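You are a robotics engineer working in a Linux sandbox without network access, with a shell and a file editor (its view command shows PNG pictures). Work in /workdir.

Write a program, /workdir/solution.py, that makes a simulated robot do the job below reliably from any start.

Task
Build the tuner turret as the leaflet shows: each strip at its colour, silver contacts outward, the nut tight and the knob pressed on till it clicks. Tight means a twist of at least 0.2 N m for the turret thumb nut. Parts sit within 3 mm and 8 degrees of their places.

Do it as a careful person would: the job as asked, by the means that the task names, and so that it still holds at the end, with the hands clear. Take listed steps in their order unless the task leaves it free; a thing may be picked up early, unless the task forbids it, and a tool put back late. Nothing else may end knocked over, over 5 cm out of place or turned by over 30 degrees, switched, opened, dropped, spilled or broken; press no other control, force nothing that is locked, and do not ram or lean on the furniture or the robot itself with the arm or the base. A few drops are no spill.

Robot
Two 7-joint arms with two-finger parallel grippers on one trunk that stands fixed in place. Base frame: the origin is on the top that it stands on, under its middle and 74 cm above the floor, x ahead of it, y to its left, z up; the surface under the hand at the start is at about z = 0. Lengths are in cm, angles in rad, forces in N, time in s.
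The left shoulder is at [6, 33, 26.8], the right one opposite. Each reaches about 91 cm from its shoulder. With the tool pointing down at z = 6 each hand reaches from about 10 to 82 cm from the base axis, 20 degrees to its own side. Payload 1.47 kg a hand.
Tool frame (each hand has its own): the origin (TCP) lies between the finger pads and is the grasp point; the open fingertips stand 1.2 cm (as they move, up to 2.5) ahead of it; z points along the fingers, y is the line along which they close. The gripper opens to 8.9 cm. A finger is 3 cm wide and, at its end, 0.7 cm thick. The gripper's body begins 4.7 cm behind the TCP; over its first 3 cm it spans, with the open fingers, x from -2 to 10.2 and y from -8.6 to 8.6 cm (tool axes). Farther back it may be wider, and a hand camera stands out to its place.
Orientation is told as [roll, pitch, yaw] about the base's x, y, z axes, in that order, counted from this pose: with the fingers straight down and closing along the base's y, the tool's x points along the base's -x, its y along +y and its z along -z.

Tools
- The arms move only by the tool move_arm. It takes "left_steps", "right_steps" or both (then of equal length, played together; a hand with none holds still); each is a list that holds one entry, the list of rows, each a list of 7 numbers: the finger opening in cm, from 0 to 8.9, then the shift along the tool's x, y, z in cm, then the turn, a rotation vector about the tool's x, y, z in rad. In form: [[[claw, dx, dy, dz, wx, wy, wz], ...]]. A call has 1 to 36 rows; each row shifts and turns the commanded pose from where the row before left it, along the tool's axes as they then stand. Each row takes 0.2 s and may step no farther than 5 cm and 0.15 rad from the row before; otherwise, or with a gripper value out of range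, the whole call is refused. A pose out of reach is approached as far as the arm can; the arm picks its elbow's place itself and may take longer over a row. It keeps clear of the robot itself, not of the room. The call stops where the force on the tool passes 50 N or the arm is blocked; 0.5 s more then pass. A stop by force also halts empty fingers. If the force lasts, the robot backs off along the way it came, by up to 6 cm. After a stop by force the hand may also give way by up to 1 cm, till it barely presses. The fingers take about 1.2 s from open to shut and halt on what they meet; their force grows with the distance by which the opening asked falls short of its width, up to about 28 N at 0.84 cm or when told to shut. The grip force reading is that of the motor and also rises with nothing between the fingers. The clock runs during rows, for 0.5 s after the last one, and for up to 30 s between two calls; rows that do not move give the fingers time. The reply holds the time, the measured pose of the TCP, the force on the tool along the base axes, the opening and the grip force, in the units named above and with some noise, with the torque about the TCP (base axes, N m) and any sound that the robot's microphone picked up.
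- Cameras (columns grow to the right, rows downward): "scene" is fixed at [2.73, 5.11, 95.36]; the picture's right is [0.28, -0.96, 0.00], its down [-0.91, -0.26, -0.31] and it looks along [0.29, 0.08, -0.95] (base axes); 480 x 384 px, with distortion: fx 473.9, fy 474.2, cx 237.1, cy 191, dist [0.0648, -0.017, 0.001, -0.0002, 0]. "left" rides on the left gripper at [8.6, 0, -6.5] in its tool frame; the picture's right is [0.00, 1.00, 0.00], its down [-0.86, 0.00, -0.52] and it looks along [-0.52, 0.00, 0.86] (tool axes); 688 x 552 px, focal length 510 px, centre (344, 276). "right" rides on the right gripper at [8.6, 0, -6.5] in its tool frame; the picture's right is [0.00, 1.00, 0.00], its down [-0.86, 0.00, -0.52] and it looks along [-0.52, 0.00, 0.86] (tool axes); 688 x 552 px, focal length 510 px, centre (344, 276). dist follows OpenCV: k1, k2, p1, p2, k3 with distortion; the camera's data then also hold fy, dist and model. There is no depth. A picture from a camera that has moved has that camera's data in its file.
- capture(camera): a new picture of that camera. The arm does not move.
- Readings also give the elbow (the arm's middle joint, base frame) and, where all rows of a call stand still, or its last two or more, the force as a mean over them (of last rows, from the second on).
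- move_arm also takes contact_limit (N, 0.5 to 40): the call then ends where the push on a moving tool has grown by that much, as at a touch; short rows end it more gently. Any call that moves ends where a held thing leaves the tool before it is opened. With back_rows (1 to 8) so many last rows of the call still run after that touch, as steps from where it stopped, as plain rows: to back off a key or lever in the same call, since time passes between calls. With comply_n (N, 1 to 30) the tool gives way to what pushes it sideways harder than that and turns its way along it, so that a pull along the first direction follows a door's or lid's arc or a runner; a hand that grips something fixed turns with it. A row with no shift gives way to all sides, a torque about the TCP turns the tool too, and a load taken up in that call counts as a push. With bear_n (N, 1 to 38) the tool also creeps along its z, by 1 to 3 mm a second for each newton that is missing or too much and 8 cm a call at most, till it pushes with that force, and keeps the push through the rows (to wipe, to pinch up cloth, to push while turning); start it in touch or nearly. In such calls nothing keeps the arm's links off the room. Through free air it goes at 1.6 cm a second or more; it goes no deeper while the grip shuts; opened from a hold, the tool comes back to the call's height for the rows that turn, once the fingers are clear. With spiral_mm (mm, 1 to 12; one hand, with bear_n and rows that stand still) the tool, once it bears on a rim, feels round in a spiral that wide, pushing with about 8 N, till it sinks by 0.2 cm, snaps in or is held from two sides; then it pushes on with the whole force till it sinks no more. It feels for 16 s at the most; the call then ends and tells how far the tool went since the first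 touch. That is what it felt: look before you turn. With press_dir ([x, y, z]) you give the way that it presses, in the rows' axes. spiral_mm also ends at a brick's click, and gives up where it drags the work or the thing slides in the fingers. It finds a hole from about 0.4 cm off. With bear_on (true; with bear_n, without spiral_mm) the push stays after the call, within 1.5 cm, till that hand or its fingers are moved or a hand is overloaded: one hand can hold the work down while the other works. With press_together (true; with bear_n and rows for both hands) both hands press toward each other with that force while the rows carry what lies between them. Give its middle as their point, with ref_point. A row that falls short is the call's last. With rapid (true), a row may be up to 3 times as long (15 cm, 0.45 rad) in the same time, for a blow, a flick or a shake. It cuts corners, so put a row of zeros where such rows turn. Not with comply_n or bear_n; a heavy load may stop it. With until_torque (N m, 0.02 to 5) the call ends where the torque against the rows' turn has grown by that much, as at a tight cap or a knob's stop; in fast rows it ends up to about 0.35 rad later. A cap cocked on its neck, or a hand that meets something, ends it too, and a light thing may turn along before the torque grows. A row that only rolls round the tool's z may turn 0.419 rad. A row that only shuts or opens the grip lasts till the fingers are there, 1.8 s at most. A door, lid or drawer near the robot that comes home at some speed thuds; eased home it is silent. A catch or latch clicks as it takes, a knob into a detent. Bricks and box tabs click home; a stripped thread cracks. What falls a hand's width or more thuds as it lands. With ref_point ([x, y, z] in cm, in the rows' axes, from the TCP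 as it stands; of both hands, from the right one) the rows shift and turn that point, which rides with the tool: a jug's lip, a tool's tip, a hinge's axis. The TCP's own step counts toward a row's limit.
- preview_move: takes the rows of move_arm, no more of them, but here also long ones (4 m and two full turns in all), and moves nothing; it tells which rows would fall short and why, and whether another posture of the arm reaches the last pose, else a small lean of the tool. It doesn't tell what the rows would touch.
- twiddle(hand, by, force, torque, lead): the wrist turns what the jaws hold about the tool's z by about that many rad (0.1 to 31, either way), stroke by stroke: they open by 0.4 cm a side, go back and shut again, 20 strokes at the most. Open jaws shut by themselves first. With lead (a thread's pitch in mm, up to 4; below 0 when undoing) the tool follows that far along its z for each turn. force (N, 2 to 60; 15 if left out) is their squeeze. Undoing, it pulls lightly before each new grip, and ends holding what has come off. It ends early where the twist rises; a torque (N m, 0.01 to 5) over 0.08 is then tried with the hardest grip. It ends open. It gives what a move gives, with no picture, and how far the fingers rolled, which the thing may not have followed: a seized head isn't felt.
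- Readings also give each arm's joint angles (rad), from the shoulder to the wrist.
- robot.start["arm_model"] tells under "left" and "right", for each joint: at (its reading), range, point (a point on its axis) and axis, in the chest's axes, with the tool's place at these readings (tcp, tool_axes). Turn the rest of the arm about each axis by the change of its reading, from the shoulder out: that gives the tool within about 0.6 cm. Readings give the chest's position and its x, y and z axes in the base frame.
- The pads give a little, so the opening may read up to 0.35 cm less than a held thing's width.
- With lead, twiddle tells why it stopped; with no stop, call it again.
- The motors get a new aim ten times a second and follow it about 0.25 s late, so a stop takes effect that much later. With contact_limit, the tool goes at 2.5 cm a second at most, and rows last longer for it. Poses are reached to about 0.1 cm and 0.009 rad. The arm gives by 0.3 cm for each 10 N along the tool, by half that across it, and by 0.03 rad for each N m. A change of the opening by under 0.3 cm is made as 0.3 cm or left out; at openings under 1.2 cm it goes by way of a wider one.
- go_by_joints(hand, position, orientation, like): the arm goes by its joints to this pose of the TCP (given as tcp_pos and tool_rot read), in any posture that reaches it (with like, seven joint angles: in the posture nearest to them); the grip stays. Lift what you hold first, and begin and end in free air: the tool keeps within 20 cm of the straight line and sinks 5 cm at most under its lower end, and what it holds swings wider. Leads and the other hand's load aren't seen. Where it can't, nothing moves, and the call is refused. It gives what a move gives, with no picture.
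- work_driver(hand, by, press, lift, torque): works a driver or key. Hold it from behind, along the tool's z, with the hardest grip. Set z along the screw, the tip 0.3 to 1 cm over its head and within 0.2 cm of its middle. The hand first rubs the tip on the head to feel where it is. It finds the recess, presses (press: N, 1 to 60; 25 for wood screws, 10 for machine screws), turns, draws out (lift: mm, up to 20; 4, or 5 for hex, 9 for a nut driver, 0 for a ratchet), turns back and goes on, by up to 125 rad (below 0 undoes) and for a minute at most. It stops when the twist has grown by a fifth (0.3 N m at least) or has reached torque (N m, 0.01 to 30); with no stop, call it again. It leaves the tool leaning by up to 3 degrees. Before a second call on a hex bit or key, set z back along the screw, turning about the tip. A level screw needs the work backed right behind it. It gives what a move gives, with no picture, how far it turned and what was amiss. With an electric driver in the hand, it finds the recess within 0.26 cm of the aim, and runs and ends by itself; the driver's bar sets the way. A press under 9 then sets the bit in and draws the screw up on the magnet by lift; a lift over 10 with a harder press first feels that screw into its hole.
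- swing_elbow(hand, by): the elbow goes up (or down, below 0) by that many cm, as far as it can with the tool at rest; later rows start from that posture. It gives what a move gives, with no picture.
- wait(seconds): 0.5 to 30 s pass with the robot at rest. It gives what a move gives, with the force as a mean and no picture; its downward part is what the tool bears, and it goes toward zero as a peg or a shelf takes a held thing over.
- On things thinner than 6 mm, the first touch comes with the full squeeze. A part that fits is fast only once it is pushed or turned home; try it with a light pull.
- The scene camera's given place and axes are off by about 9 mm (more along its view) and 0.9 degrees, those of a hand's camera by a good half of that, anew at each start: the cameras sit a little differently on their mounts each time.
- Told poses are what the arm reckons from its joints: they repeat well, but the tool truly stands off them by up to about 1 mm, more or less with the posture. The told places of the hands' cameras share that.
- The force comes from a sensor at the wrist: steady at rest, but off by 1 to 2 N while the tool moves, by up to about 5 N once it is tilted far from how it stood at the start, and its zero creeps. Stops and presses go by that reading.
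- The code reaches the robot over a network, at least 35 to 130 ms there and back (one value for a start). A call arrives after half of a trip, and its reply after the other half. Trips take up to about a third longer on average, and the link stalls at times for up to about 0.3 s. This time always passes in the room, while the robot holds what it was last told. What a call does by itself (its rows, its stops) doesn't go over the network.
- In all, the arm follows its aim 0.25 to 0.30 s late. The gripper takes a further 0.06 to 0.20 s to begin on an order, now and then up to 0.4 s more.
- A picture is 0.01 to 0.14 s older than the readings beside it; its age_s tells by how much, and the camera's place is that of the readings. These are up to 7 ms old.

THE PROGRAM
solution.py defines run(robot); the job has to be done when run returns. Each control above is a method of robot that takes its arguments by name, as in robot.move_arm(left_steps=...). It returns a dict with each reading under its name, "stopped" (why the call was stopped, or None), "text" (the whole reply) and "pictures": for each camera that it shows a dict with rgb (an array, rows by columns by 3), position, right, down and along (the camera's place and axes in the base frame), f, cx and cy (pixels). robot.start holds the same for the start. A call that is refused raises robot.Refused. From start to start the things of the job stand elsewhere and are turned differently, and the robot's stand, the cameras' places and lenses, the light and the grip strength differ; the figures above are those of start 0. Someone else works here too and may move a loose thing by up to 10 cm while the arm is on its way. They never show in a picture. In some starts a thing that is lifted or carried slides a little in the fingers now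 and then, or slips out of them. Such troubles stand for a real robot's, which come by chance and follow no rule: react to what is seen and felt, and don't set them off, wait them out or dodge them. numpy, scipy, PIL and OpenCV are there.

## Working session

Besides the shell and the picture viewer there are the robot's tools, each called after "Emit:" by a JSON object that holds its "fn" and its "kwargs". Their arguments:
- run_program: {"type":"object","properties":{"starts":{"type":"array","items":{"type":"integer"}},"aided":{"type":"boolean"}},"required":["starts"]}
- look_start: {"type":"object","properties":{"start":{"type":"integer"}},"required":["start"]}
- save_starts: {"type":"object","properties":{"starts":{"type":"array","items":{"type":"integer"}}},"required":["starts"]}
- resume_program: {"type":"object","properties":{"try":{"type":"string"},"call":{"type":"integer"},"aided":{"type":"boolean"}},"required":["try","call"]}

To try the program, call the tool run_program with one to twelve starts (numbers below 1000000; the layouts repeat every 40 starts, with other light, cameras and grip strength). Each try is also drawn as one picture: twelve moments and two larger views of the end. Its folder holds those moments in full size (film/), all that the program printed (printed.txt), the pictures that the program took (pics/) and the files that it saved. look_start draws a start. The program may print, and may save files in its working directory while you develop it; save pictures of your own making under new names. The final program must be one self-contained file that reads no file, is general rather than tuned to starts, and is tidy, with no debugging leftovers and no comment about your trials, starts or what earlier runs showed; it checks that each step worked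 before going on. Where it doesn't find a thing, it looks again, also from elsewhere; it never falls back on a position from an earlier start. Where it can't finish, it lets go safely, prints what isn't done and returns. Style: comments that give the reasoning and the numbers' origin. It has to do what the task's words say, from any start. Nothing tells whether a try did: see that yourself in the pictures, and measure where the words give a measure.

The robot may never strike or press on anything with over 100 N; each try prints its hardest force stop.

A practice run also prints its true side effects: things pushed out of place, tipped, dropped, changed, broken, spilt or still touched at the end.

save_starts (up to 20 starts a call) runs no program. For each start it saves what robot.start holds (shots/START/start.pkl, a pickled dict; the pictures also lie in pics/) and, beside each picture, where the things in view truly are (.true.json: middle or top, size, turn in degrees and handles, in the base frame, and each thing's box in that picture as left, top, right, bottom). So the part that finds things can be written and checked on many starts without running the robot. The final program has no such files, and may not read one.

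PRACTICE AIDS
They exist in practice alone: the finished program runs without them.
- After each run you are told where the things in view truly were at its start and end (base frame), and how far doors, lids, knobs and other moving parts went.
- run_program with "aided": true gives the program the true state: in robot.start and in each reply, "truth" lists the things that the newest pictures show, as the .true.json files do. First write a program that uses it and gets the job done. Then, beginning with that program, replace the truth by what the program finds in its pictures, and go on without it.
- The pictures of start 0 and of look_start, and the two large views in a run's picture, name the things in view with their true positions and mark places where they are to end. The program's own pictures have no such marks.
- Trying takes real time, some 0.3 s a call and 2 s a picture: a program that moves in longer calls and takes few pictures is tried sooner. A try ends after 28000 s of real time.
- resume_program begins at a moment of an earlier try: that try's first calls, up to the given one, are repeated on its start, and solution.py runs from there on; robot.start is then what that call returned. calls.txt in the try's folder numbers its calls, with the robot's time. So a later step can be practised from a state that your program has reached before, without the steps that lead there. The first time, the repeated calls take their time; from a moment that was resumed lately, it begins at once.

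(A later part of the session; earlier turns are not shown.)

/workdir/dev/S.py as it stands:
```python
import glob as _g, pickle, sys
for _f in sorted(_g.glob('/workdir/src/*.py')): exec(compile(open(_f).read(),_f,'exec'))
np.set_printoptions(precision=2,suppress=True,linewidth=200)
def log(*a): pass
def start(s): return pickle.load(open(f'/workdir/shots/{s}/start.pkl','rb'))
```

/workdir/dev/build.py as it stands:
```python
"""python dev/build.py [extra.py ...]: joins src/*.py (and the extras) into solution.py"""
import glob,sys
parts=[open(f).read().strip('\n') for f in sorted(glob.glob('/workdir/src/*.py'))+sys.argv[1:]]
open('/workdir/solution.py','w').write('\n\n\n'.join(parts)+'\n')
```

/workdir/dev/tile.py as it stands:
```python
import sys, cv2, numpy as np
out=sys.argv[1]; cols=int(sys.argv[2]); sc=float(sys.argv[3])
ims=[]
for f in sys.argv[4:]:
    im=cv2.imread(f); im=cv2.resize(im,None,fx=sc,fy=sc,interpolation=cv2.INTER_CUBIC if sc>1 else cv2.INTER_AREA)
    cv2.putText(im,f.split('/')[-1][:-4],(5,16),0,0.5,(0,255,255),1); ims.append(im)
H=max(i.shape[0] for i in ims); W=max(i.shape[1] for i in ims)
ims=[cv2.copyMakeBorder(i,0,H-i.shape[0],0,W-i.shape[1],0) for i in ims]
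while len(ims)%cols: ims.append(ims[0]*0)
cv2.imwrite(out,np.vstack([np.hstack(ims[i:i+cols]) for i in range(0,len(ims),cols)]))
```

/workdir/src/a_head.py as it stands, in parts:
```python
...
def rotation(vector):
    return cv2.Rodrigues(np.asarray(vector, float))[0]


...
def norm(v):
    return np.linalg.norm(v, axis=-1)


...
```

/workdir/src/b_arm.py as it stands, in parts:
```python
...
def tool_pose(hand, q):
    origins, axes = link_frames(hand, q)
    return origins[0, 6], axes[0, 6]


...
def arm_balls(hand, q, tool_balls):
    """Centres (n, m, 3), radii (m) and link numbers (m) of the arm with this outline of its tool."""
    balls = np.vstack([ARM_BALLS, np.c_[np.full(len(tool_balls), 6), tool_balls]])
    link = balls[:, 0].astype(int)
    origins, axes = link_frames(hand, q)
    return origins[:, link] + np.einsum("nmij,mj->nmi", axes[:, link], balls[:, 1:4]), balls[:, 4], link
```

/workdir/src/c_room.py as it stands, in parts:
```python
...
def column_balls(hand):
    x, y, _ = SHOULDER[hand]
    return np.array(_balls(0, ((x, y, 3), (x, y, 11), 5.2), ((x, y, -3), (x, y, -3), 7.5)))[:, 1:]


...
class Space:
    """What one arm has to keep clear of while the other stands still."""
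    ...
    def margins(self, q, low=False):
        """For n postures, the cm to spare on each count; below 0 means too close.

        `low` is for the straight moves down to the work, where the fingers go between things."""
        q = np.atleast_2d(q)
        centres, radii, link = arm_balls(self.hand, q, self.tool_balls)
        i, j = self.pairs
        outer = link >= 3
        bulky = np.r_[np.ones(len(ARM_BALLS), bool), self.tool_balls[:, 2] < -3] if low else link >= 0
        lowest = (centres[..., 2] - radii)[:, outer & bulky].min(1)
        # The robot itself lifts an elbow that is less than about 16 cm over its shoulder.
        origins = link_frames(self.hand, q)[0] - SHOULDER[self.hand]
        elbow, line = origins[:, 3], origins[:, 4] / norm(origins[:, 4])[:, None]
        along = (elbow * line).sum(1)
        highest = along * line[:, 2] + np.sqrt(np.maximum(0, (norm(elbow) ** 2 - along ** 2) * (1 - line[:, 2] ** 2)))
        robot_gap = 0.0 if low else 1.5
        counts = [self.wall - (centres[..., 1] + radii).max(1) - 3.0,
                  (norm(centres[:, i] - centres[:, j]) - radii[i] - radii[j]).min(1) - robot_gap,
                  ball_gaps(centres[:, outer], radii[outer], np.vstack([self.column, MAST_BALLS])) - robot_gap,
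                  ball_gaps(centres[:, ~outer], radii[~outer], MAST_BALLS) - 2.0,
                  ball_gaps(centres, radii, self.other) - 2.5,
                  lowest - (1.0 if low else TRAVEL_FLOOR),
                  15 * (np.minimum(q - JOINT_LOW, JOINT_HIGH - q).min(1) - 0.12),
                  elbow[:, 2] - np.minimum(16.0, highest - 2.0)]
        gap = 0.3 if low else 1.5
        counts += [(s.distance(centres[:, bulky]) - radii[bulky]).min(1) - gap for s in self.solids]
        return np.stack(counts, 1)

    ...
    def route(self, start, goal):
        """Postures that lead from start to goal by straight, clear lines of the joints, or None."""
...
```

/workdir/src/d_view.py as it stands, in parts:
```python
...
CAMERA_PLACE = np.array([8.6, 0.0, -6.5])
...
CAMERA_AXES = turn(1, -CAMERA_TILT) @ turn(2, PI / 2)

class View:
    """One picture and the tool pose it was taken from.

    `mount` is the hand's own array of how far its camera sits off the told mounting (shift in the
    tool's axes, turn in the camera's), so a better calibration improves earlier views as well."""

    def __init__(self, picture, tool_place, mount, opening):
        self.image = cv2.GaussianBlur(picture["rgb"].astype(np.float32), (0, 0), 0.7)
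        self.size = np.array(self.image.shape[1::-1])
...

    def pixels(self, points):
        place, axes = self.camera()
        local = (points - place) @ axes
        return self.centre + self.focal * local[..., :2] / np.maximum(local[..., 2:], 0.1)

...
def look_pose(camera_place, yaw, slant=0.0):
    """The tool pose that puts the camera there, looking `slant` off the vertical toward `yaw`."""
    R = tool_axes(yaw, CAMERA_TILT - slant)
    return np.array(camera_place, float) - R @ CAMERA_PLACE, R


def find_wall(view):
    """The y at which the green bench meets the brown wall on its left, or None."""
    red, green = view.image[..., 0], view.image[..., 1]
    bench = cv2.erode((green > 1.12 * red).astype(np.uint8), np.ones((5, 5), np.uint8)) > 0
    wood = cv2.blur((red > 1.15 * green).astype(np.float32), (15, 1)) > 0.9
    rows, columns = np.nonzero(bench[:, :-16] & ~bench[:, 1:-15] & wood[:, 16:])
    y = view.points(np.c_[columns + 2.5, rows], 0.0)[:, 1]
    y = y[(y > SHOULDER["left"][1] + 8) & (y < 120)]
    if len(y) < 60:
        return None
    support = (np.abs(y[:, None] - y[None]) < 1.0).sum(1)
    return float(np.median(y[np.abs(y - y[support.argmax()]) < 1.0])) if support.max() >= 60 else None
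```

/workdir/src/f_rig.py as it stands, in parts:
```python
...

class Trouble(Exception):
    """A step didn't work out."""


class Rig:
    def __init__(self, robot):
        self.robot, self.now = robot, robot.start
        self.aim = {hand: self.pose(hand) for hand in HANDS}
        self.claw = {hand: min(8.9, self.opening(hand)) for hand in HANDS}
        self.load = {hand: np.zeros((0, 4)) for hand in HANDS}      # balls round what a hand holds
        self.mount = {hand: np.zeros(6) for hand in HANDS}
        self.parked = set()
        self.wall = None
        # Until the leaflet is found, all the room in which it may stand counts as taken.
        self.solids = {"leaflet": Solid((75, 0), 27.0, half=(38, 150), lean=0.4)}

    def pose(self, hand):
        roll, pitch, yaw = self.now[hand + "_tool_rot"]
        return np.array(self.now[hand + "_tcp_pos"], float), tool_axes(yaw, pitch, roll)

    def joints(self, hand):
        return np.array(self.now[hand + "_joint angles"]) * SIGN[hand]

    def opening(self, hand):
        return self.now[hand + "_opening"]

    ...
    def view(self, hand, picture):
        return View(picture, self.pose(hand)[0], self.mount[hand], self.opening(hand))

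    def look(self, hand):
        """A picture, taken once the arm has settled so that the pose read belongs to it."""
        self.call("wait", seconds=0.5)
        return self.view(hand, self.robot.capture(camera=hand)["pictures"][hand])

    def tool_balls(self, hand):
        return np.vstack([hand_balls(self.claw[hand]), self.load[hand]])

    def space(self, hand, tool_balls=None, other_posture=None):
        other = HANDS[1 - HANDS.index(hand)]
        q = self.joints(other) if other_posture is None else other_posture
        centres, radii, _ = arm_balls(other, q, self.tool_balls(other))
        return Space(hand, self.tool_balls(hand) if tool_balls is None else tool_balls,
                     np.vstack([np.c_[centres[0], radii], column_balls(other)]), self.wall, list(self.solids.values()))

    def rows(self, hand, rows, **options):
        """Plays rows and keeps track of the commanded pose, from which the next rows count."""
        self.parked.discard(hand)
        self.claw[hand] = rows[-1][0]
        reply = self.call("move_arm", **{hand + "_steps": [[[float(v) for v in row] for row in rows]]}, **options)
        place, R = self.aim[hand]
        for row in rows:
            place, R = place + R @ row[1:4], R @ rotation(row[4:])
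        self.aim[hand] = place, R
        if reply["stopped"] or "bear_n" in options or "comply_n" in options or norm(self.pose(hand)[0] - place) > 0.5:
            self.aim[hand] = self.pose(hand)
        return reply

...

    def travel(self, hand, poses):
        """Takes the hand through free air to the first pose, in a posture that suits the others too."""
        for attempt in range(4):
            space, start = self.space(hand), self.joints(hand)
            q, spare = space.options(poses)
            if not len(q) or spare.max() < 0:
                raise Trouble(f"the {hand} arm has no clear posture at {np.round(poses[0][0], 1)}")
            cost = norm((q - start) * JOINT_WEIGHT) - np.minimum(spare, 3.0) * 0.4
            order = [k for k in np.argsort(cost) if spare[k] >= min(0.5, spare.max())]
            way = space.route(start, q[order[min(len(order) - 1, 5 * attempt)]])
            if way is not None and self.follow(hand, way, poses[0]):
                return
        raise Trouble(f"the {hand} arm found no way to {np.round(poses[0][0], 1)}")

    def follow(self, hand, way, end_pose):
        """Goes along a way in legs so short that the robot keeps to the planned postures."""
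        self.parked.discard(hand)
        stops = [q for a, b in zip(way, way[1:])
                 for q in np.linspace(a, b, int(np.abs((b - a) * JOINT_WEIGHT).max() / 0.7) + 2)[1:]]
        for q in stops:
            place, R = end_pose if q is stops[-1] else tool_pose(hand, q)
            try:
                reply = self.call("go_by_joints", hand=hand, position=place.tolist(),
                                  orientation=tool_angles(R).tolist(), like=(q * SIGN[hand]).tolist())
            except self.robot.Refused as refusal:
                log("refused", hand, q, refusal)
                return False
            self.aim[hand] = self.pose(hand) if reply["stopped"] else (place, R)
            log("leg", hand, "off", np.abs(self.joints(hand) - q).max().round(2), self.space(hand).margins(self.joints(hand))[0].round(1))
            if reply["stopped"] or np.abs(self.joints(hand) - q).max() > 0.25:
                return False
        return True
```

```bash
cd /workdir; python - <<'E'
import re
s=open('src/d_view.py').read()
a=s.index('class View:'); b=s.index('    def pixels(')
s=s[:a]+'''BENCH = np.array([85.0, 100.0, 84.0])       # the bench's green, to which all pictures are balanced


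class Camera:
    """What has been learnt about one hand camera."""

    def __init__(self):
        self.mount = np.zeros(6)    # how far it sits off its told mounting: shift (tool axes), turn (its own)
        self.gain = np.ones(3)      # takes out its brightness and colour cast

    def balance(self, image):
        red, green, blue = image[::4, ::4].reshape(-1, 3).T + 3
        greenish = (np.abs(np.log(green * green / (red * blue)) - 0.36) < 0.12) & (green > np.maximum(red, 30))
        if greenish.mean() > 0.08:
            self.gain = BENCH / np.median(image[::4, ::4].reshape(-1, 3)[greenish], 0)
        return (image * self.gain).astype(np.float32)


class View:
    """One picture and the tool pose it was taken from. A better calibration improves it later on."""

    def __init__(self, picture, tool_place, lens, opening):
        self.image = lens.balance(cv2.GaussianBlur(picture["rgb"].astype(np.float32), (0, 0), 0.7))
        self.size = np.array(self.image.shape[1::-1])
        self.focal, self.centre = picture["f"], np.array([picture["cx"], picture["cy"]]) - 0.5
        told = Rotation.from_matrix(np.array([picture["right"], picture["down"], picture["along"]]).T)
        self.tool_place, self.tool_axes = np.array(tool_place, float), told.as_matrix() @ CAMERA_AXES.T
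        self.lens, self.opening = lens, opening

    def camera(self):
        return (self.tool_place + self.tool_axes @ (CAMERA_PLACE + self.lens.mount[:3]),
                self.tool_axes @ CAMERA_AXES @ rotation(self.lens.mount[3:]))

'''+s[b:]
s=s.replace("(green > 1.12 * red)","(green > 1.06 * red)").replace("(red > 1.15 * green)","(red > 1.2 * green)")
open('src/d_view.py','w').write(s)
s=open('src/f_rig.py').read()
s=s.replace("self.mount = {hand: np.zeros(6) for hand in HANDS}","self.lens = {hand: Camera() for hand in HANDS}").replace("self.mount[hand]","self.lens[hand]")
s=s.replace('''        return self.view(hand, self.robot.capture(camera=hand)["pictures"][hand])''','''        reply = self.robot.capture(camera=hand)
        keep(self, hand, reply)
        return self.view(hand, reply["pictures"][hand])''')
a=s.index('    def space('); b=s.index('    def rows(')
s=s[:a]+'''    def space(self, hand, tool_balls=None, planning=False):
        """What this arm has to keep clear of; for `planning` the other arm counts as parked."""
        other = other_hand(hand)
        centres, radii, _ = arm_balls(other, PARKING[other] if planning else self.joints(other), self.tool_balls(other))
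        return Space(hand, self.tool_balls(hand) if tool_balls is None else tool_balls,
                     np.vstack([np.c_[centres[0], radii], column_balls(other)]), self.wall, list(self.solids.values()))

'''+s[b:]
a=s.index('    def travel('); b=s.index('    def follow(')
s=s[:a]+'''    def park(self, hand):
        for _ in range(4):
            if hand in self.parked:
                return
            start = self.joints(hand)
            goal = np.r_[PARKING[hand][:6], np.clip(start[6], -2.5, 2.5)]
            way = self.space(hand).route(start, goal)
            if way is not None and self.follow(hand, way, tool_pose(hand, goal)):
                self.parked.add(hand)
        if hand not in self.parked:
            raise Trouble(f"the {hand} arm can't get out of the way")

    def travel(self, hand, choices):
        """Takes the hand through free air to the best of several choices and tells which that was.

        A choice is a list of tool poses: where to arrive, then where to go on to in straight lines."""
        self.park(other_hand(hand))
        options = [(k, q, min(spare, 3.0)) for k, poses in enumerate(choices)
                   for q, spare in zip(*self.space(hand).options(poses)) if spare >= 0]
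        for _ in range(5):
            if not options:
                break
            start = self.joints(hand)
            # Near is good, but room to spare is better, and tight postures are a last resort.
            k, goal, _ = min(options, key=lambda o: norm((o[1] - start) * JOINT_WEIGHT) - 0.4 * o[2] + 3 * (o[2] < 0.7))
            way = self.space(hand).route(start, goal)
            if way is not None and self.follow(hand, way, choices[k][0]):
                return k
            if way is None or norm(self.joints(hand) - start) < 0.05:
                options = [o for o in options if norm(o[1] - goal) > 0.5]
        raise Trouble(f"the {hand} arm found no clear way to {np.round(choices[0][0][0], 1)}")

'''+s[b:]
s=s.replace('''class Trouble(''','''# An idle arm stands tall with its hand high in front; the left one leans away from the wall.
PARKING = {"left": np.array([-1.57, 0.25, 1.4, 0.7, 0.0, 1.3, 0.0]),
           "right": np.array([-0.1, -0.4, 0.0, 1.3, 0.0, 1.8, 0.0])}


def other_hand(hand):
    return HANDS[1 - HANDS.index(hand)]


class Trouble(''')
open('src/f_rig.py','w').write(s)
E
cat > dev/hooks.py <<'E'
import pickle
np.set_printoptions(precision=2,suppress=True,linewidth=220)
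_N=[0]; _LOG=open('log.txt','w'); TAG=['']; TRUTH={}
def log(*a): print(*a,file=_LOG,flush=True)
def keep(rig,hand,reply):
    _N[0]+=1; pic=dict(reply['pictures'][hand]); name=f'v{_N[0]:03d}_{hand}_{TAG[0]}'
    for t in reply.get('truth') or []: TRUTH[t['name']]=t
    cv2.imwrite(name+'.png',pic.pop('rgb')[:,:,::-1])
    pickle.dump(dict(pic=pic,tcp=rig.pose(hand)[0],hand=hand,opening=rig.opening(hand),truth=reply.get('truth'),mount=rig.lens[hand].mount.copy(),gain=rig.lens[hand].gain.copy(),q=rig.joints(hand)),open(name+'.pkl','wb'))
    log('picture',name)
_call=Rig.call
def _logged(self,control,**k):
    o=_call(self,control,**k)
    extra=[l[:160] for l in o['text'].split('\n') if not any(l.startswith(x) for x in('time_s','left_','right_','chest','left joints','right joints','head','stops so'))]
    h=k.get('hand') or ('left' if 'left_steps' in k else 'right')
    if control!='wait' and (control!='go_by_joints' or extra):
        log(f"  {control} {h} t={o['time_s']} p={o[h+'_tcp_pos']} F={o[h+'_ft_force']} o={o[h+'_opening']} wall={self.space(h).margins(self.joints(h))[0][0]:.1f}",{a:b for a,b in k.items() if 'steps' not in a and a not in('like','orientation','hand')} or '',extra or '')
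    if any('leant' in l for l in extra): print('LEANT',o['time_s'],extra)
    return o
Rig.call=_logged
E
cat >> dev/S.py <<'E'
def keep(*a): pass
def load(f,lens=None,own=True):
    f=sorted(_g.glob(f))[0]; d=pickle.load(open(f[:-4]+'.pkl','rb')); d['pic']['rgb']=cv2.imread(f[:-4]+'.png')[:,:,::-1]
    if lens is None:
        lens=Camera(); lens.gain=d['gain']
        if own: lens.mount=d['mount']
    v=View(d['pic'],d['tcp'],lens,d['opening']); v.truth={t['name']:t for t in d['truth'] or []}; v.hand=d['hand']; v.file=f; v.q=d['q']; return v
def show(v,gam=0.8): return np.ascontiguousarray((255*np.clip(v.image[:,:,::-1]/230,0,1)**gam).astype(np.uint8))
def sheet(ims,cols,name='/workdir/viz/t.png',sc=1):
    ims=[cv2.resize(i,None,fx=sc,fy=sc,interpolation=cv2.INTER_AREA if sc<1 else cv2.INTER_CUBIC) for i in ims]
    H=max(i.shape[0] for i in ims); W=max(i.shape[1] for i in ims)
    ims=[cv2.copyMakeBorder(i,0,H-i.shape[0],0,W-i.shape[1],0) for i in ims]
    while len(ims)%cols: ims.append(ims[0]*0)
    cv2.imwrite(name,np.vstack([np.hstack(ims[i:i+cols]) for i in range(0,len(ims),cols)]))
E
cat > dev/x_survey.py <<'E'
def run(robot):
    rig=Rig(robot); rig.wall=find_wall(rig.view('left',robot.start['pictures']['left'])); print('wall',rig.wall)
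    TAG[0]='survey'
    for hand,y in(('right',-12),('right',14),('left',min(rig.wall-20,48))):
        rig.travel(hand,[[look_pose((26,y,48),yaw)] for yaw in(0.5,-0.5,0,PI/2,-PI/2)]); rig.look(hand)
    print(rig.now['time_s'],[l for l in rig.now['text'].split('\n') if 'hardest' in l])
E
cat > /tmp/t.py <<'E'
exec(open('/workdir/dev/S.py').read())
class Fake:
    class Refused(Exception): pass
    def __init__(s,n): s.start=start(n); s.now=dict(s.start); s.n=0
    def go_by_joints(s,hand,position,orientation,like):
        s.n+=1; s.now=dict(s.now); s.now.update({hand+'_tcp_pos':position,hand+'_tool_rot':orientation,hand+'_joint angles':like,'stopped':None}); return s.now
for s in range(40):
    r=Fake(s); g=Rig(r); g.wall=find_wall(g.view('left',r.start['pictures']['left'])); t=time.time(); out=[]
    try:
        for hand,y in(('right',-12),('right',14),('left',min(g.wall-20,48))):
            k=g.travel(hand,[[look_pose((26,y,48),yaw)] for yaw in(0.5,-0.5,0,PI/2,-PI/2)]); out.append((k,r.n,round(g.space(hand).margins(g.joints(hand)).min(),1)))
    except Trouble as e: out.append(e)
    print(s,round(g.wall,1),out,round(time.time()-t,1),g.joints('left'))
print(tool_pose('left',PARKING['left']),tool_pose('right',PARKING['right'])[0])
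E
python /tmp/t.py | sed 's/np.float64//g'
```

```text
0 53.9 [(2, 6, (4.3)), (1, 7, (3.9)), (2, 11, (4.3))] 0.4 [-1.78  0.69  2.24  1.9  -0.22  2.15 -2.51]
1 48.5 [(2, 6, (4.3)), (1, 7, (3.9)), (2, 10, (4.4))] 0.5 [-1.86  0.71  2.22  1.88 -0.3   2.21 -2.64]
2 73.2 [(2, 7, (4.3)), (1, 8, (3.9)), (0, 12, (3.3))] 0.7 [-1.26  0.39  2.1   1.76 -0.12  2.09 -2.71]
3 48.6 [(2, 6, (4.3)), (1, 7, (3.9)), (2, 10, (4.4))] 0.7 [-1.85  0.72  2.22  1.88 -0.3   2.21 -2.62]
4 74.6 [(2, 5, (4.3)), (1, 6, (3.9)), (0, 10, (3.3))] 0.3 [-1.26  0.39  2.1   1.76 -0.12  2.09 -2.71]
5 53.5 [(2, 6, (4.3)), (1, 7, (3.9)), (2, 11, (4.3))] 0.4 [-1.79  0.69  2.24  1.9  -0.22  2.16 -2.52]
6 73.3 [(2, 7, (4.3)), (1, 8, (3.9)), (0, 12, (3.3))] 0.7 [-1.26  0.39  2.1   1.76 -0.12  2.09 -2.71]
7 53.7 [(2, 5, (4.3)), (1, 6, (3.9)), (2, 10, (4.3))] 0.5 [-1.79  0.68  2.24  1.9  -0.22  2.15 -2.52]
8 53.7 [(2, 5, (4.3)), (1, 6, (3.9)), (2, 10, (4.3))] 0.3 [-1.78  0.69  2.24  1.9  -0.22  2.16 -2.51]
9 64.2 [(2, 5, (4.3)), (1, 6, (3.9)), (0, 10, (3.5))] 0.3 [-1.33  0.51  2.17  1.82 -0.19  2.12 -2.7 ]
10 48.2 [(2, 6, (4.3)), (1, 7, (3.9)), (2, 11, (4.1))] 0.6 [-1.88  0.7   2.22  1.88 -0.3   2.21 -2.66]
11 53.8 [(2, 6, (4.3)), (1, 7, (3.9)), (2, 10, (4.3))] 0.5 [-1.78  0.69  2.24  1.9  -0.22  2.16 -2.51]
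12 53.2 [(2, 5, (4.3)), (1, 6, (3.9)), (2, 9, (4.3))] 0.5 [-1.77  0.71  2.23  1.9  -0.23  2.16 -2.51]
13 74.4 [(2, 7, (4.3)), (1, 8, (3.9)), (0, 12, (3.3))] 0.7 [-1.26  0.39  2.1   1.76 -0.12  2.09 -2.71]
14 54.2 [(2, 5, (4.3)), (1, 6, (3.9)), (2, 10, (4.3))] 0.3 [-1.76  0.69  2.24  1.9  -0.21  2.15 -2.5 ]
15 53.7 [(2, 6, (4.3)), (1, 7, (3.9)), (2, 11, (4.3))] 0.6 [-1.78  0.69  2.24  1.9  -0.22  2.16 -2.51]
16 49.7 [(2, 5, (4.3)), (1, 6, (3.9)), (2, 9, (4.3))] 0.3 [-1.85  0.71  2.23  1.89 -0.28  2.2  -2.61]
17 49.4 [(2, 7, (4.3)), (1, 8, (3.9)), (2, 11, (4.4))] 0.6 [-1.86  0.7   2.22  1.88 -0.28  2.2  -2.62]
18 53.8 [(2, 5, (4.3)), (1, 6, (3.9)), (2, 10, (4.3))] 0.4 [-1.78  0.69  2.24  1.9  -0.22  2.16 -2.51]
19 53.7 [(2, 6, (4.3)), (1, 7, (3.9)), (2, 11, (4.3))] 0.5 [-1.78  0.69  2.24  1.9  -0.22  2.16 -2.51]
20 48.1 [(2, 6, (4.3)), (1, 7, (3.9)), (2, 11, (4.1))] 0.5 [-1.88  0.7   2.22  1.88 -0.3   2.21 -2.66]
21 48.5 [(2, 5, (4.3)), (1, 6, (3.9)), (2, 10, (4.4))] 0.4 [-1.86  0.71  2.22  1.88 -0.3   2.21 -2.64]
22 48.7 [(2, 5, (4.3)), (1, 6, (3.9)), (2, 10, (4.4))] 0.8 [-1.86  0.71  2.22  1.88 -0.3   2.21 -2.64]
23 53.7 [(2, 7, (4.3)), (1, 8, (3.9)), (2, 12, (4.3))] 0.6 [-1.78  0.69  2.24  1.9  -0.22  2.16 -2.51]
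24 53.6 [(2, 6, (4.3)), (1, 7, (3.9)), (2, 10, (4.3))] 0.5 [-1.79  0.68  2.24  1.9  -0.22  2.16 -2.52]
25 58.9 [(2, 5, (4.3)), (1, 6, (3.9)), (2, 10, (4.2))] 0.3 [-1.69  0.64  2.24  1.9  -0.14  2.09 -2.42]
26 54.0 [(2, 5, (4.3)), (1, 6, (3.9)), (2, 10, (4.3))] 0.4 [-1.76  0.7   2.23  1.9  -0.22  2.15 -2.5 ]
27 53.7 [(2, 5, (4.3)), (1, 6, (3.9)), (2, 10, (4.3))] 0.4 [-1.78  0.69  2.24  1.9  -0.22  2.16 -2.51]
28 54.1 [(2, 5, (4.3)), (1, 6, (3.9)), (2, 10, (4.3))] 0.7 [-1.76  0.69  2.23  1.9  -0.22  2.15 -2.5 ]
29 59.3 [(2, 5, (4.3)), (1, 6, (3.9)), (2, 10, (4.2))] 0.4 [-1.69  0.63  2.24  1.9  -0.13  2.09 -2.42]
30 53.2 [(2, 5, (4.3)), (1, 6, (3.9)), (2, 9, (4.3))] 0.4 [-1.77  0.71  2.23  1.9  -0.23  2.16 -2.51]
31 53.6 [(3, 6, (4.3)), (4, 8, (4.2)), (2, 12, (4.3))] 0.7 [-1.79  0.68  2.24  1.9  -0.22  2.15 -2.52]
32 53.6 [(2, 5, (4.3)), (1, 6, (3.9)), (2, 10, (4.3))] 0.5 [-1.79  0.69  2.24  1.9  -0.22  2.16 -2.52]
33 79.2 [(2, 8, (4.3)), (1, 9, (3.9)), (0, 13, (3.3))] 0.8 [-1.26  0.39  2.1   1.76 -0.12  2.09 -2.71]
34 53.4 [(2, 5, (4.3)), (1, 6, (3.9)), (2, 9, (4.3))] 0.7 [-1.8   0.68  2.24  1.9  -0.22  2.16 -2.54]
35 74.1 [(2, 6, (4.3)), (1, 7, (3.9)), (0, 11, (3.3))] 0.9 [-1.26  0.39  2.1   1.76 -0.12  2.09 -2.71]
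36 54.0 [(2, 5, (4.3)), (1, 6, (3.9)), (2, 9, (4.3))] 0.5 [-1.76  0.7   2.23  1.9  -0.22  2.15 -2.5 ]
37 79.2 [(2, 7, (4.3)), (1, 8, (3.9)), (0, 12, (3.3))] 0.8 [-1.26  0.39  2.1   1.76 -0.12  2.09 -2.71]
38 69.2 [(2, 6, (4.3)), (1, 7, (3.9)), (0, 11, (3.3))] 0.8 [-1.26  0.39  2.1   1.76 -0.12  2.09 -2.71]
39 53.4 [(2, 5, (4.3)), (1, 6, (3.9)), (2, 10, (4.3))] 0.5 [-1.77  0.7   2.23  1.9  -0.23  2.16 -2.51]
(array([52.34, 11.16, 80.17]), array([[ 0.41, -0.17,  0.9 ],
       [-0.29, -0.95, -0.05],
       [ 0.86, -0.24, -0.44]])) [ 38.7  -36.28  64.11]
```

```bash
cd /workdir; python - <<'E'
s=open('src/c_room.py').read()
s=s.replace("""        counts = [self.wall - (centres[..., 1] + radii).max(1) - 3.0,
""","""        to_wall = self.wall - centres[..., 1] - radii
        counts = [to_wall[:, link < 5].min(1) - 3.0, to_wall[:, link >= 5].min(1) - 1.5,
""")
open('src/c_room.py','w').write(s)
E
python dev/build.py dev/hooks.py dev/x_survey.py
```

```text
(no output)
```

Emit:
{"fn": "run_program", "kwargs": {"starts": [1,2,16,20,35,26], "aided": true}}

```text
start 1: the program ran to its end; ended at 21 s after 16 calls; force stops 0; side effects: none; picture: runs/015_start1/film.png
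truly, at the start (base frame, cm): red channel strip middle [30.0, 19.4, 3.9], turned -71.0 degrees; orange channel strip middle [21.4, 29.2, 3.9], turned -71.0 degrees; yellow channel strip middle [27.4, 27.0, 3.9], turned -71.0 degrees; green channel strip middle [33.4, 24.8, 3.9], turned -71.0 degrees; blue channel strip middle [25.2, 17.8, 3.9], turned -71.0 degrees; purple channel strip middle [30.9, 32.3, 3.9], turned -71.0 degrees; grey channel strip middle [22.7, 25.4, 3.9], turned -71.0 degrees; white channel strip middle [28.7, 23.2, 3.9], turned -71.0 degrees; brown channel strip middle [34.7, 21.0, 3.9], turned -71.0 degrees; black channel strip middle [26.2, 30.8, 3.9], turned -71.0 degrees; pink channel strip middle [32.2, 28.6, 3.9], turned -71.0 degrees; teal channel strip middle [24.0, 21.6, 3.9], turned -71.0 degrees; retaining plate middle [2.8, -10.3, 0.7], turned -117.0 degrees; detent star middle [28.1, -10.7, 0.6], turned -29.0 degrees; turret thumb nut middle [21.1, -13.1, 0.7], turned -112.0 degrees; channel knob middle [11.6, -11.4, 1.0], turned -118.0 degrees
truly, at the end (base frame, cm): red channel strip middle [30.0, 19.4, 3.9], turned -71.0 degrees; orange channel strip middle [21.4, 29.2, 3.9], turned -71.0 degrees; yellow channel strip middle [27.4, 27.0, 3.9], turned -71.0 degrees; green channel strip middle [33.4, 24.8, 3.9], turned -71.0 degrees; blue channel strip middle [25.2, 17.8, 3.9], turned -71.0 degrees; purple channel strip middle [30.9, 32.3, 3.9], turned -71.0 degrees; grey channel strip middle [22.7, 25.4, 3.9], turned -71.0 degrees; white channel strip middle [28.7, 23.2, 3.9], turned -71.0 degrees; brown channel strip middle [34.7, 21.0, 3.9], turned -71.0 degrees; black channel strip middle [26.2, 30.8, 3.9], turned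 -71.0 degrees; pink channel strip middle [32.2, 28.6, 3.9], turned -71.0 degrees; teal channel strip middle [24.0, 21.6, 3.9], turned -71.0 degrees; retaining plate middle [2.8, -10.3, 0.7], turned -117.0 degrees; detent star middle [28.1, -10.7, 0.6], turned -29.0 degrees; nylon collar middle [4.2, 9.3, 0.5], turned -25.0 degrees; turret thumb nut middle [21.1, -13.1, 0.7], turned -112.0 degrees
wall 48.47690709473421
20.5 []

start 2: the program ran to its end; ended at 28 s after 20 calls; force stops 0; side effects: none; picture: runs/015_start2/film.png
truly, at the start (base frame, cm): red channel strip middle [26.1, 39.4, 3.9], turned -94.0 degrees; orange channel strip middle [22.1, 51.7, 3.9], turned -94.0 degrees; yellow channel strip middle [26.8, 47.3, 3.9], turned -94.0 degrees; green channel strip middle [31.4, 43.0, 3.9], turned -94.0 degrees; blue channel strip middle [21.1, 39.8, 3.9], turned -94.0 degrees; purple channel strip middle [32.1, 50.9, 3.9], turned -94.0 degrees; grey channel strip middle [21.8, 47.7, 3.9], turned -94.0 degrees; white channel strip middle [26.4, 43.4, 3.9], turned -94.0 degrees; brown channel strip middle [31.1, 39.0, 3.9], turned -94.0 degrees; black channel strip middle [27.1, 51.3, 3.9], turned -94.0 degrees; pink channel strip middle [31.7, 46.9, 3.9], turned -94.0 degrees; teal channel strip middle [21.5, 43.7, 3.9], turned -94.0 degrees; retaining plate middle [34.9, 13.1, 0.7], turned -121.0 degrees; detent star middle [44.0, 38.7, 0.6], turned 170.0 degrees; nylon collar middle [38.4, 29.7, 0.5], turned 78.0 degrees; channel knob middle [24.8, 7.8, 1.0], turned -124.0 degrees
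truly, at the end (base frame, cm): red channel strip middle [26.1, 39.4, 3.9], turned -94.0 degrees; orange channel strip middle [22.1, 51.7, 3.9], turned -94.0 degrees; yellow channel strip middle [26.8, 47.3, 3.9], turned -94.0 degrees; green channel strip middle [31.4, 43.0, 3.9], turned -94.0 degrees; blue channel strip middle [21.1, 39.8, 3.9], turned -94.0 degrees; purple channel strip middle [32.1, 50.9, 3.9], turned -94.0 degrees; grey channel strip middle [21.8, 47.7, 3.9], turned -94.0 degrees; white channel strip middle [26.4, 43.4, 3.9], turned -94.0 degrees; brown channel strip middle [31.1, 39.0, 3.9], turned -94.0 degrees; black channel strip middle [27.1, 51.3, 3.9], turned -94.0 degrees; pink channel strip middle [31.7, 46.9, 3.9], turned -94.0 degrees; teal channel strip middle [21.5, 43.7, 3.9], turned -94.0 degrees; retaining plate middle [34.9, 13.1, 0.7], turned -121.0 degrees; detent star middle [44.0, 38.7, 0.6], turned 170.0 degrees; nylon collar middle [38.4, 29.7, 0.5], turned 78.0 degrees; channel knob middle [24.8, 7.8, 1.0], turned -124.0 degrees
wall 73.2342531464798
27.8 []

start 16: the program ran to its end; ended at 19 s after 15 calls; force stops 0; side effects: none; picture: runs/015_start16/film.png
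truly, at the start (base frame, cm): red channel strip middle [30.1, 17.5, 3.9], turned -85.0 degrees; orange channel strip middle [24.2, 29.0, 3.9], turned -85.0 degrees; yellow channel strip middle [29.5, 25.5, 3.9], turned -85.0 degrees; green channel strip middle [34.8, 21.9, 3.9], turned -85.0 degrees; blue channel strip middle [25.1, 17.1, 3.9], turned -85.0 degrees; purple channel strip middle [34.1, 29.9, 3.9], turned -85.0 degrees; grey channel strip middle [24.5, 25.1, 3.9], turned -85.0 degrees; white channel strip middle [29.8, 21.5, 3.9], turned -85.0 degrees; brown channel strip middle [35.1, 17.9, 3.9], turned -85.0 degrees; black channel strip middle [29.1, 29.5, 3.9], turned -85.0 degrees; pink channel strip middle [34.4, 25.9, 3.9], turned -85.0 degrees; teal channel strip middle [24.8, 21.1, 3.9], turned -85.0 degrees; retaining plate middle [10.2, -1.3, 0.7], turned -94.0 degrees; detent star middle [39.7, -26.1, 0.6], turned -23.0 degrees; nylon collar middle [27.3, -8.2, 0.5], turned -124.0 degrees; turret thumb nut middle [19.0, -7.5, 0.7], turned -151.0 degrees
truly, at the end (base frame, cm): red channel strip middle [30.1, 17.5, 3.9], turned -85.0 degrees; orange channel strip middle [24.2, 29.0, 3.9], turned -85.0 degrees; yellow channel strip middle [29.5, 25.5, 3.9], turned -85.0 degrees; green channel strip middle [34.8, 21.9, 3.9], turned -85.0 degrees; blue channel strip middle [25.1, 17.1, 3.9], turned -85.0 degrees; purple channel strip middle [34.1, 29.9, 3.9], turned -85.0 degrees; grey channel strip middle [24.5, 25.1, 3.9], turned -85.0 degrees; white channel strip middle [29.8, 21.5, 3.9], turned -85.0 degrees; brown channel strip middle [35.1, 17.9, 3.9], turned -85.0 degrees; black channel strip middle [29.1, 29.5, 3.9], turned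 -85.0 degrees; pink channel strip middle [34.4, 25.9, 3.9], turned -85.0 degrees; teal channel strip middle [24.8, 21.1, 3.9], turned -85.0 degrees; retaining plate middle [10.2, -1.3, 0.7], turned -94.0 degrees; detent star middle [39.7, -26.1, 0.6], turned -23.0 degrees; nylon collar middle [27.3, -8.2, 0.5], turned -124.0 degrees; turret thumb nut middle [19.0, -7.5, 0.7], turned -151.0 degrees
wall 49.723771878527415
19.3 []

start 20: the program ran to its end; ended at 25 s after 18 calls; force stops 0; side effects: none; picture: runs/015_start20/film.png
truly, at the start (base frame, cm): red channel strip middle [23.9, 17.8, 3.9], turned -102.0 degrees; orange channel strip middle [21.5, 30.6, 3.9], turned -102.0 degrees; yellow channel strip middle [25.5, 25.6, 3.9], turned -102.0 degrees; green channel strip middle [29.6, 20.7, 3.9], turned -102.0 degrees; blue channel strip middle [19.0, 18.8, 3.9], turned -102.0 degrees; purple channel strip middle [31.2, 28.6, 3.9], turned -102.0 degrees; grey channel strip middle [20.6, 26.6, 3.9], turned -102.0 degrees; white channel strip middle [24.7, 21.7, 3.9], turned -102.0 degrees; brown channel strip middle [28.8, 16.8, 3.9], turned -102.0 degrees; black channel strip middle [26.3, 29.6, 3.9], turned -102.0 degrees; pink channel strip middle [30.4, 24.6, 3.9], turned -102.0 degrees; teal channel strip middle [19.8, 22.7, 3.9], turned -102.0 degrees; retaining plate middle [29.6, -17.4, 0.7], turned -5.0 degrees; detent star middle [34.8, 2.4, 0.6], turned 98.0 degrees; nylon collar middle [11.0, -3.3, 0.5], turned 100.0 degrees; turret thumb nut middle [20.6, -8.3, 0.7], turned -135.0 degrees
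truly, at the end (base frame, cm): red channel strip middle [23.9, 17.8, 3.9], turned -102.0 degrees; orange channel strip middle [21.5, 30.6, 3.9], turned -102.0 degrees; yellow channel strip middle [25.5, 25.6, 3.9], turned -102.0 degrees; green channel strip middle [29.6, 20.7, 3.9], turned -102.0 degrees; blue channel strip middle [19.0, 18.8, 3.9], turned -102.0 degrees; purple channel strip middle [31.2, 28.6, 3.9], turned -102.0 degrees; grey channel strip middle [20.6, 26.6, 3.9], turned -102.0 degrees; white channel strip middle [24.7, 21.7, 3.9], turned -102.0 degrees; brown channel strip middle [28.8, 16.8, 3.9], turned -102.0 degrees; black channel strip middle [26.3, 29.6, 3.9], turned -102.0 degrees; pink channel strip middle [30.4, 24.6, 3.9], turned -102.0 degrees; teal channel strip middle [19.8, 22.7, 3.9], turned -102.0 degrees; retaining plate middle [29.6, -17.4, 0.7], turned -5.0 degrees; detent star middle [34.8, 2.4, 0.6], turned 98.0 degrees; nylon collar middle [11.0, -3.3, 0.5], turned 100.0 degrees; turret thumb nut middle [20.6, -8.3, 0.7], turned -135.0 degrees
wall 48.08039181069007
24.8 []

start 35: the program ran to its end; ended at 25 s after 18 calls; force stops 0; side effects: none; picture: runs/015_start35/film.png
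truly, at the start (base frame, cm): red channel strip middle [18.0, 42.8, 3.9], turned -87.0 degrees; orange channel strip middle [12.4, 54.5, 3.9], turned -87.0 degrees; yellow channel strip middle [17.6, 50.8, 3.9], turned -87.0 degrees; green channel strip middle [22.7, 47.0, 3.9], turned -87.0 degrees; blue channel strip middle [13.0, 42.6, 3.9], turned -87.0 degrees; purple channel strip middle [22.3, 55.0, 3.9], turned -87.0 degrees; grey channel strip middle [12.6, 50.5, 3.9], turned -87.0 degrees; white channel strip middle [17.8, 46.8, 3.9], turned -87.0 degrees; brown channel strip middle [22.9, 43.1, 3.9], turned -87.0 degrees; black channel strip middle [17.3, 54.8, 3.9], turned -87.0 degrees; pink channel strip middle [22.5, 51.0, 3.9], turned -87.0 degrees; teal channel strip middle [12.8, 46.5, 3.9], turned -87.0 degrees; retaining plate middle [34.2, 44.6, 0.7], turned -1.0 degrees; detent star middle [40.6, 33.7, 0.6], turned -136.0 degrees; turret thumb nut middle [18.3, 7.9, 0.7], turned -143.0 degrees; channel knob middle [31.5, 16.0, 1.0], turned -45.0 degrees
truly, at the end (base frame, cm): red channel strip middle [18.0, 42.8, 3.9], turned -87.0 degrees; orange channel strip middle [12.4, 54.5, 3.9], turned -87.0 degrees; yellow channel strip middle [17.6, 50.8, 3.9], turned -87.0 degrees; green channel strip middle [22.7, 47.0, 3.9], turned -87.0 degrees; blue channel strip middle [13.0, 42.6, 3.9], turned -87.0 degrees; purple channel strip middle [22.3, 55.0, 3.9], turned -87.0 degrees; grey channel strip middle [12.6, 50.5, 3.9], turned -87.0 degrees; white channel strip middle [17.8, 46.8, 3.9], turned -87.0 degrees; brown channel strip middle [22.9, 43.1, 3.9], turned -87.0 degrees; black channel strip middle [17.3, 54.8, 3.9], turned -87.0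 degrees; pink channel strip middle [22.5, 51.0, 3.9], turned -87.0 degrees; teal channel strip middle [12.8, 46.5, 3.9], turned -87.0 degrees; retaining plate middle [34.2, 44.6, 0.7], turned -1.0 degrees; detent star middle [40.6, 33.7, 0.6], turned -136.0 degrees; nylon collar middle [19.5, 16.1, 0.5], turned -46.0 degrees; turret thumb nut middle [18.3, 7.9, 0.7], turned -143.0 degrees
wall 74.0810318976832
24.5 []

start 26: the program ran to its end; ended at 19 s after 16 calls; force stops 0; side effects: none; picture: runs/015_start26/film.png
truly, at the start (base frame, cm): red channel strip middle [25.4, 20.6, 3.9], turned -94.0 degrees; orange channel strip middle [21.2, 32.9, 3.9], turned -94.0 degrees; yellow channel strip middle [25.9, 28.6, 3.9], turned -94.0 degrees; green channel strip middle [30.6, 24.3, 3.9], turned -94.0 degrees; blue channel strip middle [20.4, 21.0, 3.9], turned -94.0 degrees; purple channel strip middle [31.1, 32.3, 3.9], turned -94.0 degrees; grey channel strip middle [20.9, 29.0, 3.9], turned -94.0 degrees; white channel strip middle [25.6, 24.6, 3.9], turned -94.0 degrees; brown channel strip middle [30.3, 20.3, 3.9], turned -94.0 degrees; black channel strip middle [26.1, 32.6, 3.9], turned -94.0 degrees; pink channel strip middle [30.9, 28.3, 3.9], turned -94.0 degrees; teal channel strip middle [20.6, 25.0, 3.9], turned -94.0 degrees; retaining plate middle [35.2, -11.1, 0.7], turned -97.0 degrees; detent star middle [25.1, -16.8, 0.6], turned 53.0 degrees; nylon collar middle [41.6, 14.0, 0.5], turned 147.0 degrees; turret thumb nut middle [15.5, 7.3, 0.7], turned -114.0 degrees
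truly, at the end (base frame, cm): red channel strip middle [25.4, 20.6, 3.9], turned -94.0 degrees; orange channel strip middle [21.2, 32.9, 3.9], turned -94.0 degrees; yellow channel strip middle [25.9, 28.6, 3.9], turned -94.0 degrees; green channel strip middle [30.6, 24.3, 3.9], turned -94.0 degrees; blue channel strip middle [20.4, 21.0, 3.9], turned -94.0 degrees; purple channel strip middle [31.1, 32.3, 3.9], turned -94.0 degrees; grey channel strip middle [20.9, 29.0, 3.9], turned -94.0 degrees; white channel strip middle [25.6, 24.6, 3.9], turned -94.0 degrees; brown channel strip middle [30.3, 20.3, 3.9], turned -94.0 degrees; black channel strip middle [26.1, 32.6, 3.9], turned -94.0 degrees; pink channel strip middle [30.9, 28.3, 3.9], turned -94.0 degrees; teal channel strip middle [20.6, 25.0, 3.9], turned -94.0 degrees; retaining plate middle [35.2, -11.1, 0.7], turned -97.0 degrees; detent star middle [25.1, -16.8, 0.6], turned 53.0 degrees; nylon collar middle [41.6, 14.0, 0.5], turned 147.0 degrees; turret thumb nut middle [15.5, 7.3, 0.7], turned -114.0 degrees
wall 54.0083608660156
19.1 []
```

```bash
cd /workdir; ls runs | tail -6; for d in $(ls -d runs/* | tail -6); do echo $d; grep -v picture $d/log.txt | cut -c1-150; done | head -60; python dev/tile.py viz/t.png 3 0.8 $(for d in $(ls -d runs/* | tail -6 | head -3); do ls $d/v*.png; done)
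```

```text
015_start1
015_start16
015_start2
015_start20
015_start26
015_start35
runs/015_start1
leg left off 0.0 [ 2.2  7.1  4.4 25.4 17.1 13.8 15.5  4.6 12.8  8.9]
leg left off 0.02 [ 0.1 19.5  4.4 29.7 17.2  3.7 11.   3.4 13.8  3.3]
leg left off 0.03 [-0.  18.1  4.4 31.2 17.2  1.1 12.5  3.6 13.7  1.8]
leg left off 0.1 [ 2.5 19.7  4.3 29.2 18.7  6.5 31.5  5.  12.9 20.5]
leg left off 0.04 [ 7.3 26.   4.3 18.6 21.3 10.3 38.7  6.3 12.2 27.9]
leg right off 0.08 [52.7 50.   4.3 19.3 19.3 16.7 18.   4.9 13.7 20. ]
leg right off 0.03 [38.3 27.8  3.9 18.9 18.9  9.8 18.  17.4 12.1 18.4]
leg right off 0.03 [65.3 71.7  3.9 15.7 17.8 29.9 37.7 17.6 13.  27.9]
leg left off 0.02 [ 6.2 18.6  4.3 20.4 18.2 31.1 28.1  5.6 10.4 18.3]
leg left off 0.08 [ 5.7  9.5  4.3 17.  11.6 27.3 18.   5.7  6.8 20. ]
runs/015_start16
leg left off 0.01 [ 1.1  5.6  4.4 29.6 18.4 18.2 26.7  4.  13.7 15.7]
leg left off 0.03 [ 0.2  7.9  4.3 31.5 17.2 18.3 35.4  5.  13.5 24.4]
leg left off 0.06 [ 3.6 16.3  4.3 28.  19.  15.3 37.8  5.6 12.8 27.9]
leg left off 0.03 [ 8.5 27.3  4.3 18.5 21.2 16.  38.7  6.4 12.2 27.9]
leg right off 0.03 [54.1 51.2  4.3 19.5 19.5 16.6 18.1  5.  13.8 20. ]
leg right off 0.02 [39.5 29.   3.9 18.7 18.7  9.7 18.1 17.3 12.1 18.5]
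leg right off 0.03 [66.5 73.   3.9 15.7 17.8 29.8 37.7 17.5 13.  27.9]
leg left off 0.03 [ 7.5 19.   4.3 20.5 18.2 31.4 28.3  5.8 10.4 18.5]
leg left off 0.08 [ 7.   9.5  4.3 17.6 12.1 27.6 18.1  6.   7.1 20. ]
runs/015_start2
leg left off 0.01 [10.4  0.2  3.9 17.3 12.8 20.3  6.   8.2 10.9 25.1]
leg left off 0.02 [ 6.2  0.1  3.9 19.7 18.7 21.6  2.2  8.7 12.5 25. ]
leg left off 0.0 [ 5.4  0.8  3.9 23.1 19.4 22.9  3.1  9.7 13.  15.8]
leg left off 0.01 [ 7.   1.5  4.  26.7 18.  23.9  4.  10.7 13.3  6.1]
leg left off 0.04 [ 9.8  4.1  3.9 37.1 17.2 27.5 17.6 18.9 13.6  7.9]
leg left off 0.34 [24.4 21.3  3.9 32.1 17.6 23.8 35.4 17.6 13.2 24.4]
leg left off 0.06 [28.1 34.2  3.9 26.9 19.2 17.2 38.  13.5 12.7 27.9]
leg left off 0.04 [32.  49.4  3.9 18.6 21.3 16.4 38.7  9.6 12.3 27.9]
leg right off 0.01 [77.8 74.7  4.3 20.  20.5 20.1 18.2  5.4 13.8 20.1]
leg right off 0.01 [62.8 52.5  3.9 18.6 18.3 10.  18.  17.3 12.  18.4]
leg right off 0.12 [82.4 75.4  3.9 19.  20.3 18.1 30.4 17.3 13.7 23.1]
leg right off 0.03 [90.1 96.6  3.9 15.8 17.8 31.8 37.7 17.3 13.  27.9]
leg left off 0.02 [32.3 27.   4.  26.7 19.3 39.3 31.3 12.  12.  21.2]
leg left off 0.01 [12.5 11.4  4.4 28.1 17.9 40.  18.1  3.3 12.  18.4]
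runs/015_start20
leg left off 0.01 [ 3.8 -0.5  4.3 22.2 17.6 20.4 25.9  5.2 12.8 20.7]
leg left off 0.02 [ 0.5  3.6  4.3 27.  18.  18.3 32.9  4.9 13.6 23.9]
leg left off 0.57 [ 0.3  8.1  4.3 28.9 17.9 15.9 36.7  5.2 13.1 26.2]
leg left off 0.03 [ 1.7 11.6  4.3 28.6 17.3 12.7 37.3  5.7 12.6 27.9]
leg left off 0.03 [ 4.7 18.   4.3 24.9 18.7  8.1 37.8  6.  12.2 27.9]
leg left off 0.04 [ 7.  25.6  4.3 18.6 21.   8.7 38.7  6.4 12.1 27.9]
leg right off 0.05 [52.6 49.6  4.3 19.8 19.9 16.7 18.1  5.1 13.8 19.9]
leg right off 0.01 [37.6 27.2  3.9 18.6 18.3  9.6 18.1 17.2 12.  18.5]
leg right off 0.12 [57.  50.   3.9 19.  20.3 15.7 30.5 17.3 13.7 23.1]
leg right off 0.02 [64.9 71.5  3.9 15.7 17.8 30.  37.7 17.2 13.  27.9]
leg left off 0.03 [ 5.8 18.6  4.3 20.4 18.2 31.2 28.2  5.5 10.4 18.4]
leg left off 0.08 [ 5.1  9.5  4.3 17.1 11.5 27.4 18.   5.3  7.  20. ]
runs/015_start26
leg left off 0.0 [ 4.1  8.6  4.2 23.9 15.6 19.1 19.6  7.   9.5 15.1]
leg left off 0.04 [ 0.5 10.3  4.2 31.3 17.3 13.8 24.9  7.5 13.1 14.5]
leg left off 0.01 [ 4.4 15.3  4.2 30.4 19.5 14.  37.3  7.1 13.4 26.5]
leg left off 0.04 [12.8 31.5  4.3 18.6 21.2  8.9 38.7  6.4 12.2 27.9]
leg right off 0.01 [58.5 55.5  4.3 19.8 20.1 16.8 18.1  5.2 13.8 20. ]
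leg right off 0.04 [43.5 33.2  3.9 18.5 18.1  9.7 18.1 17.2 12.  18.5]
leg right off 0.01 [63.1 56.2  3.9 18.9 20.  16.  30.4 17.  13.7 23.1]
leg right off 0.03 [70.8 77.3  3.9 15.7 17.8 29.9 37.7 17.3 13.  27.9]
leg left off 0.03 [12.2 20.6  4.2 21.6 18.7 32.3 28.5  6.7 10.4 18.4]
leg left off 0.08 [12.   9.4  4.2 18.7 13.6 28.3 18.1  7.7  7.3 20. ]
```

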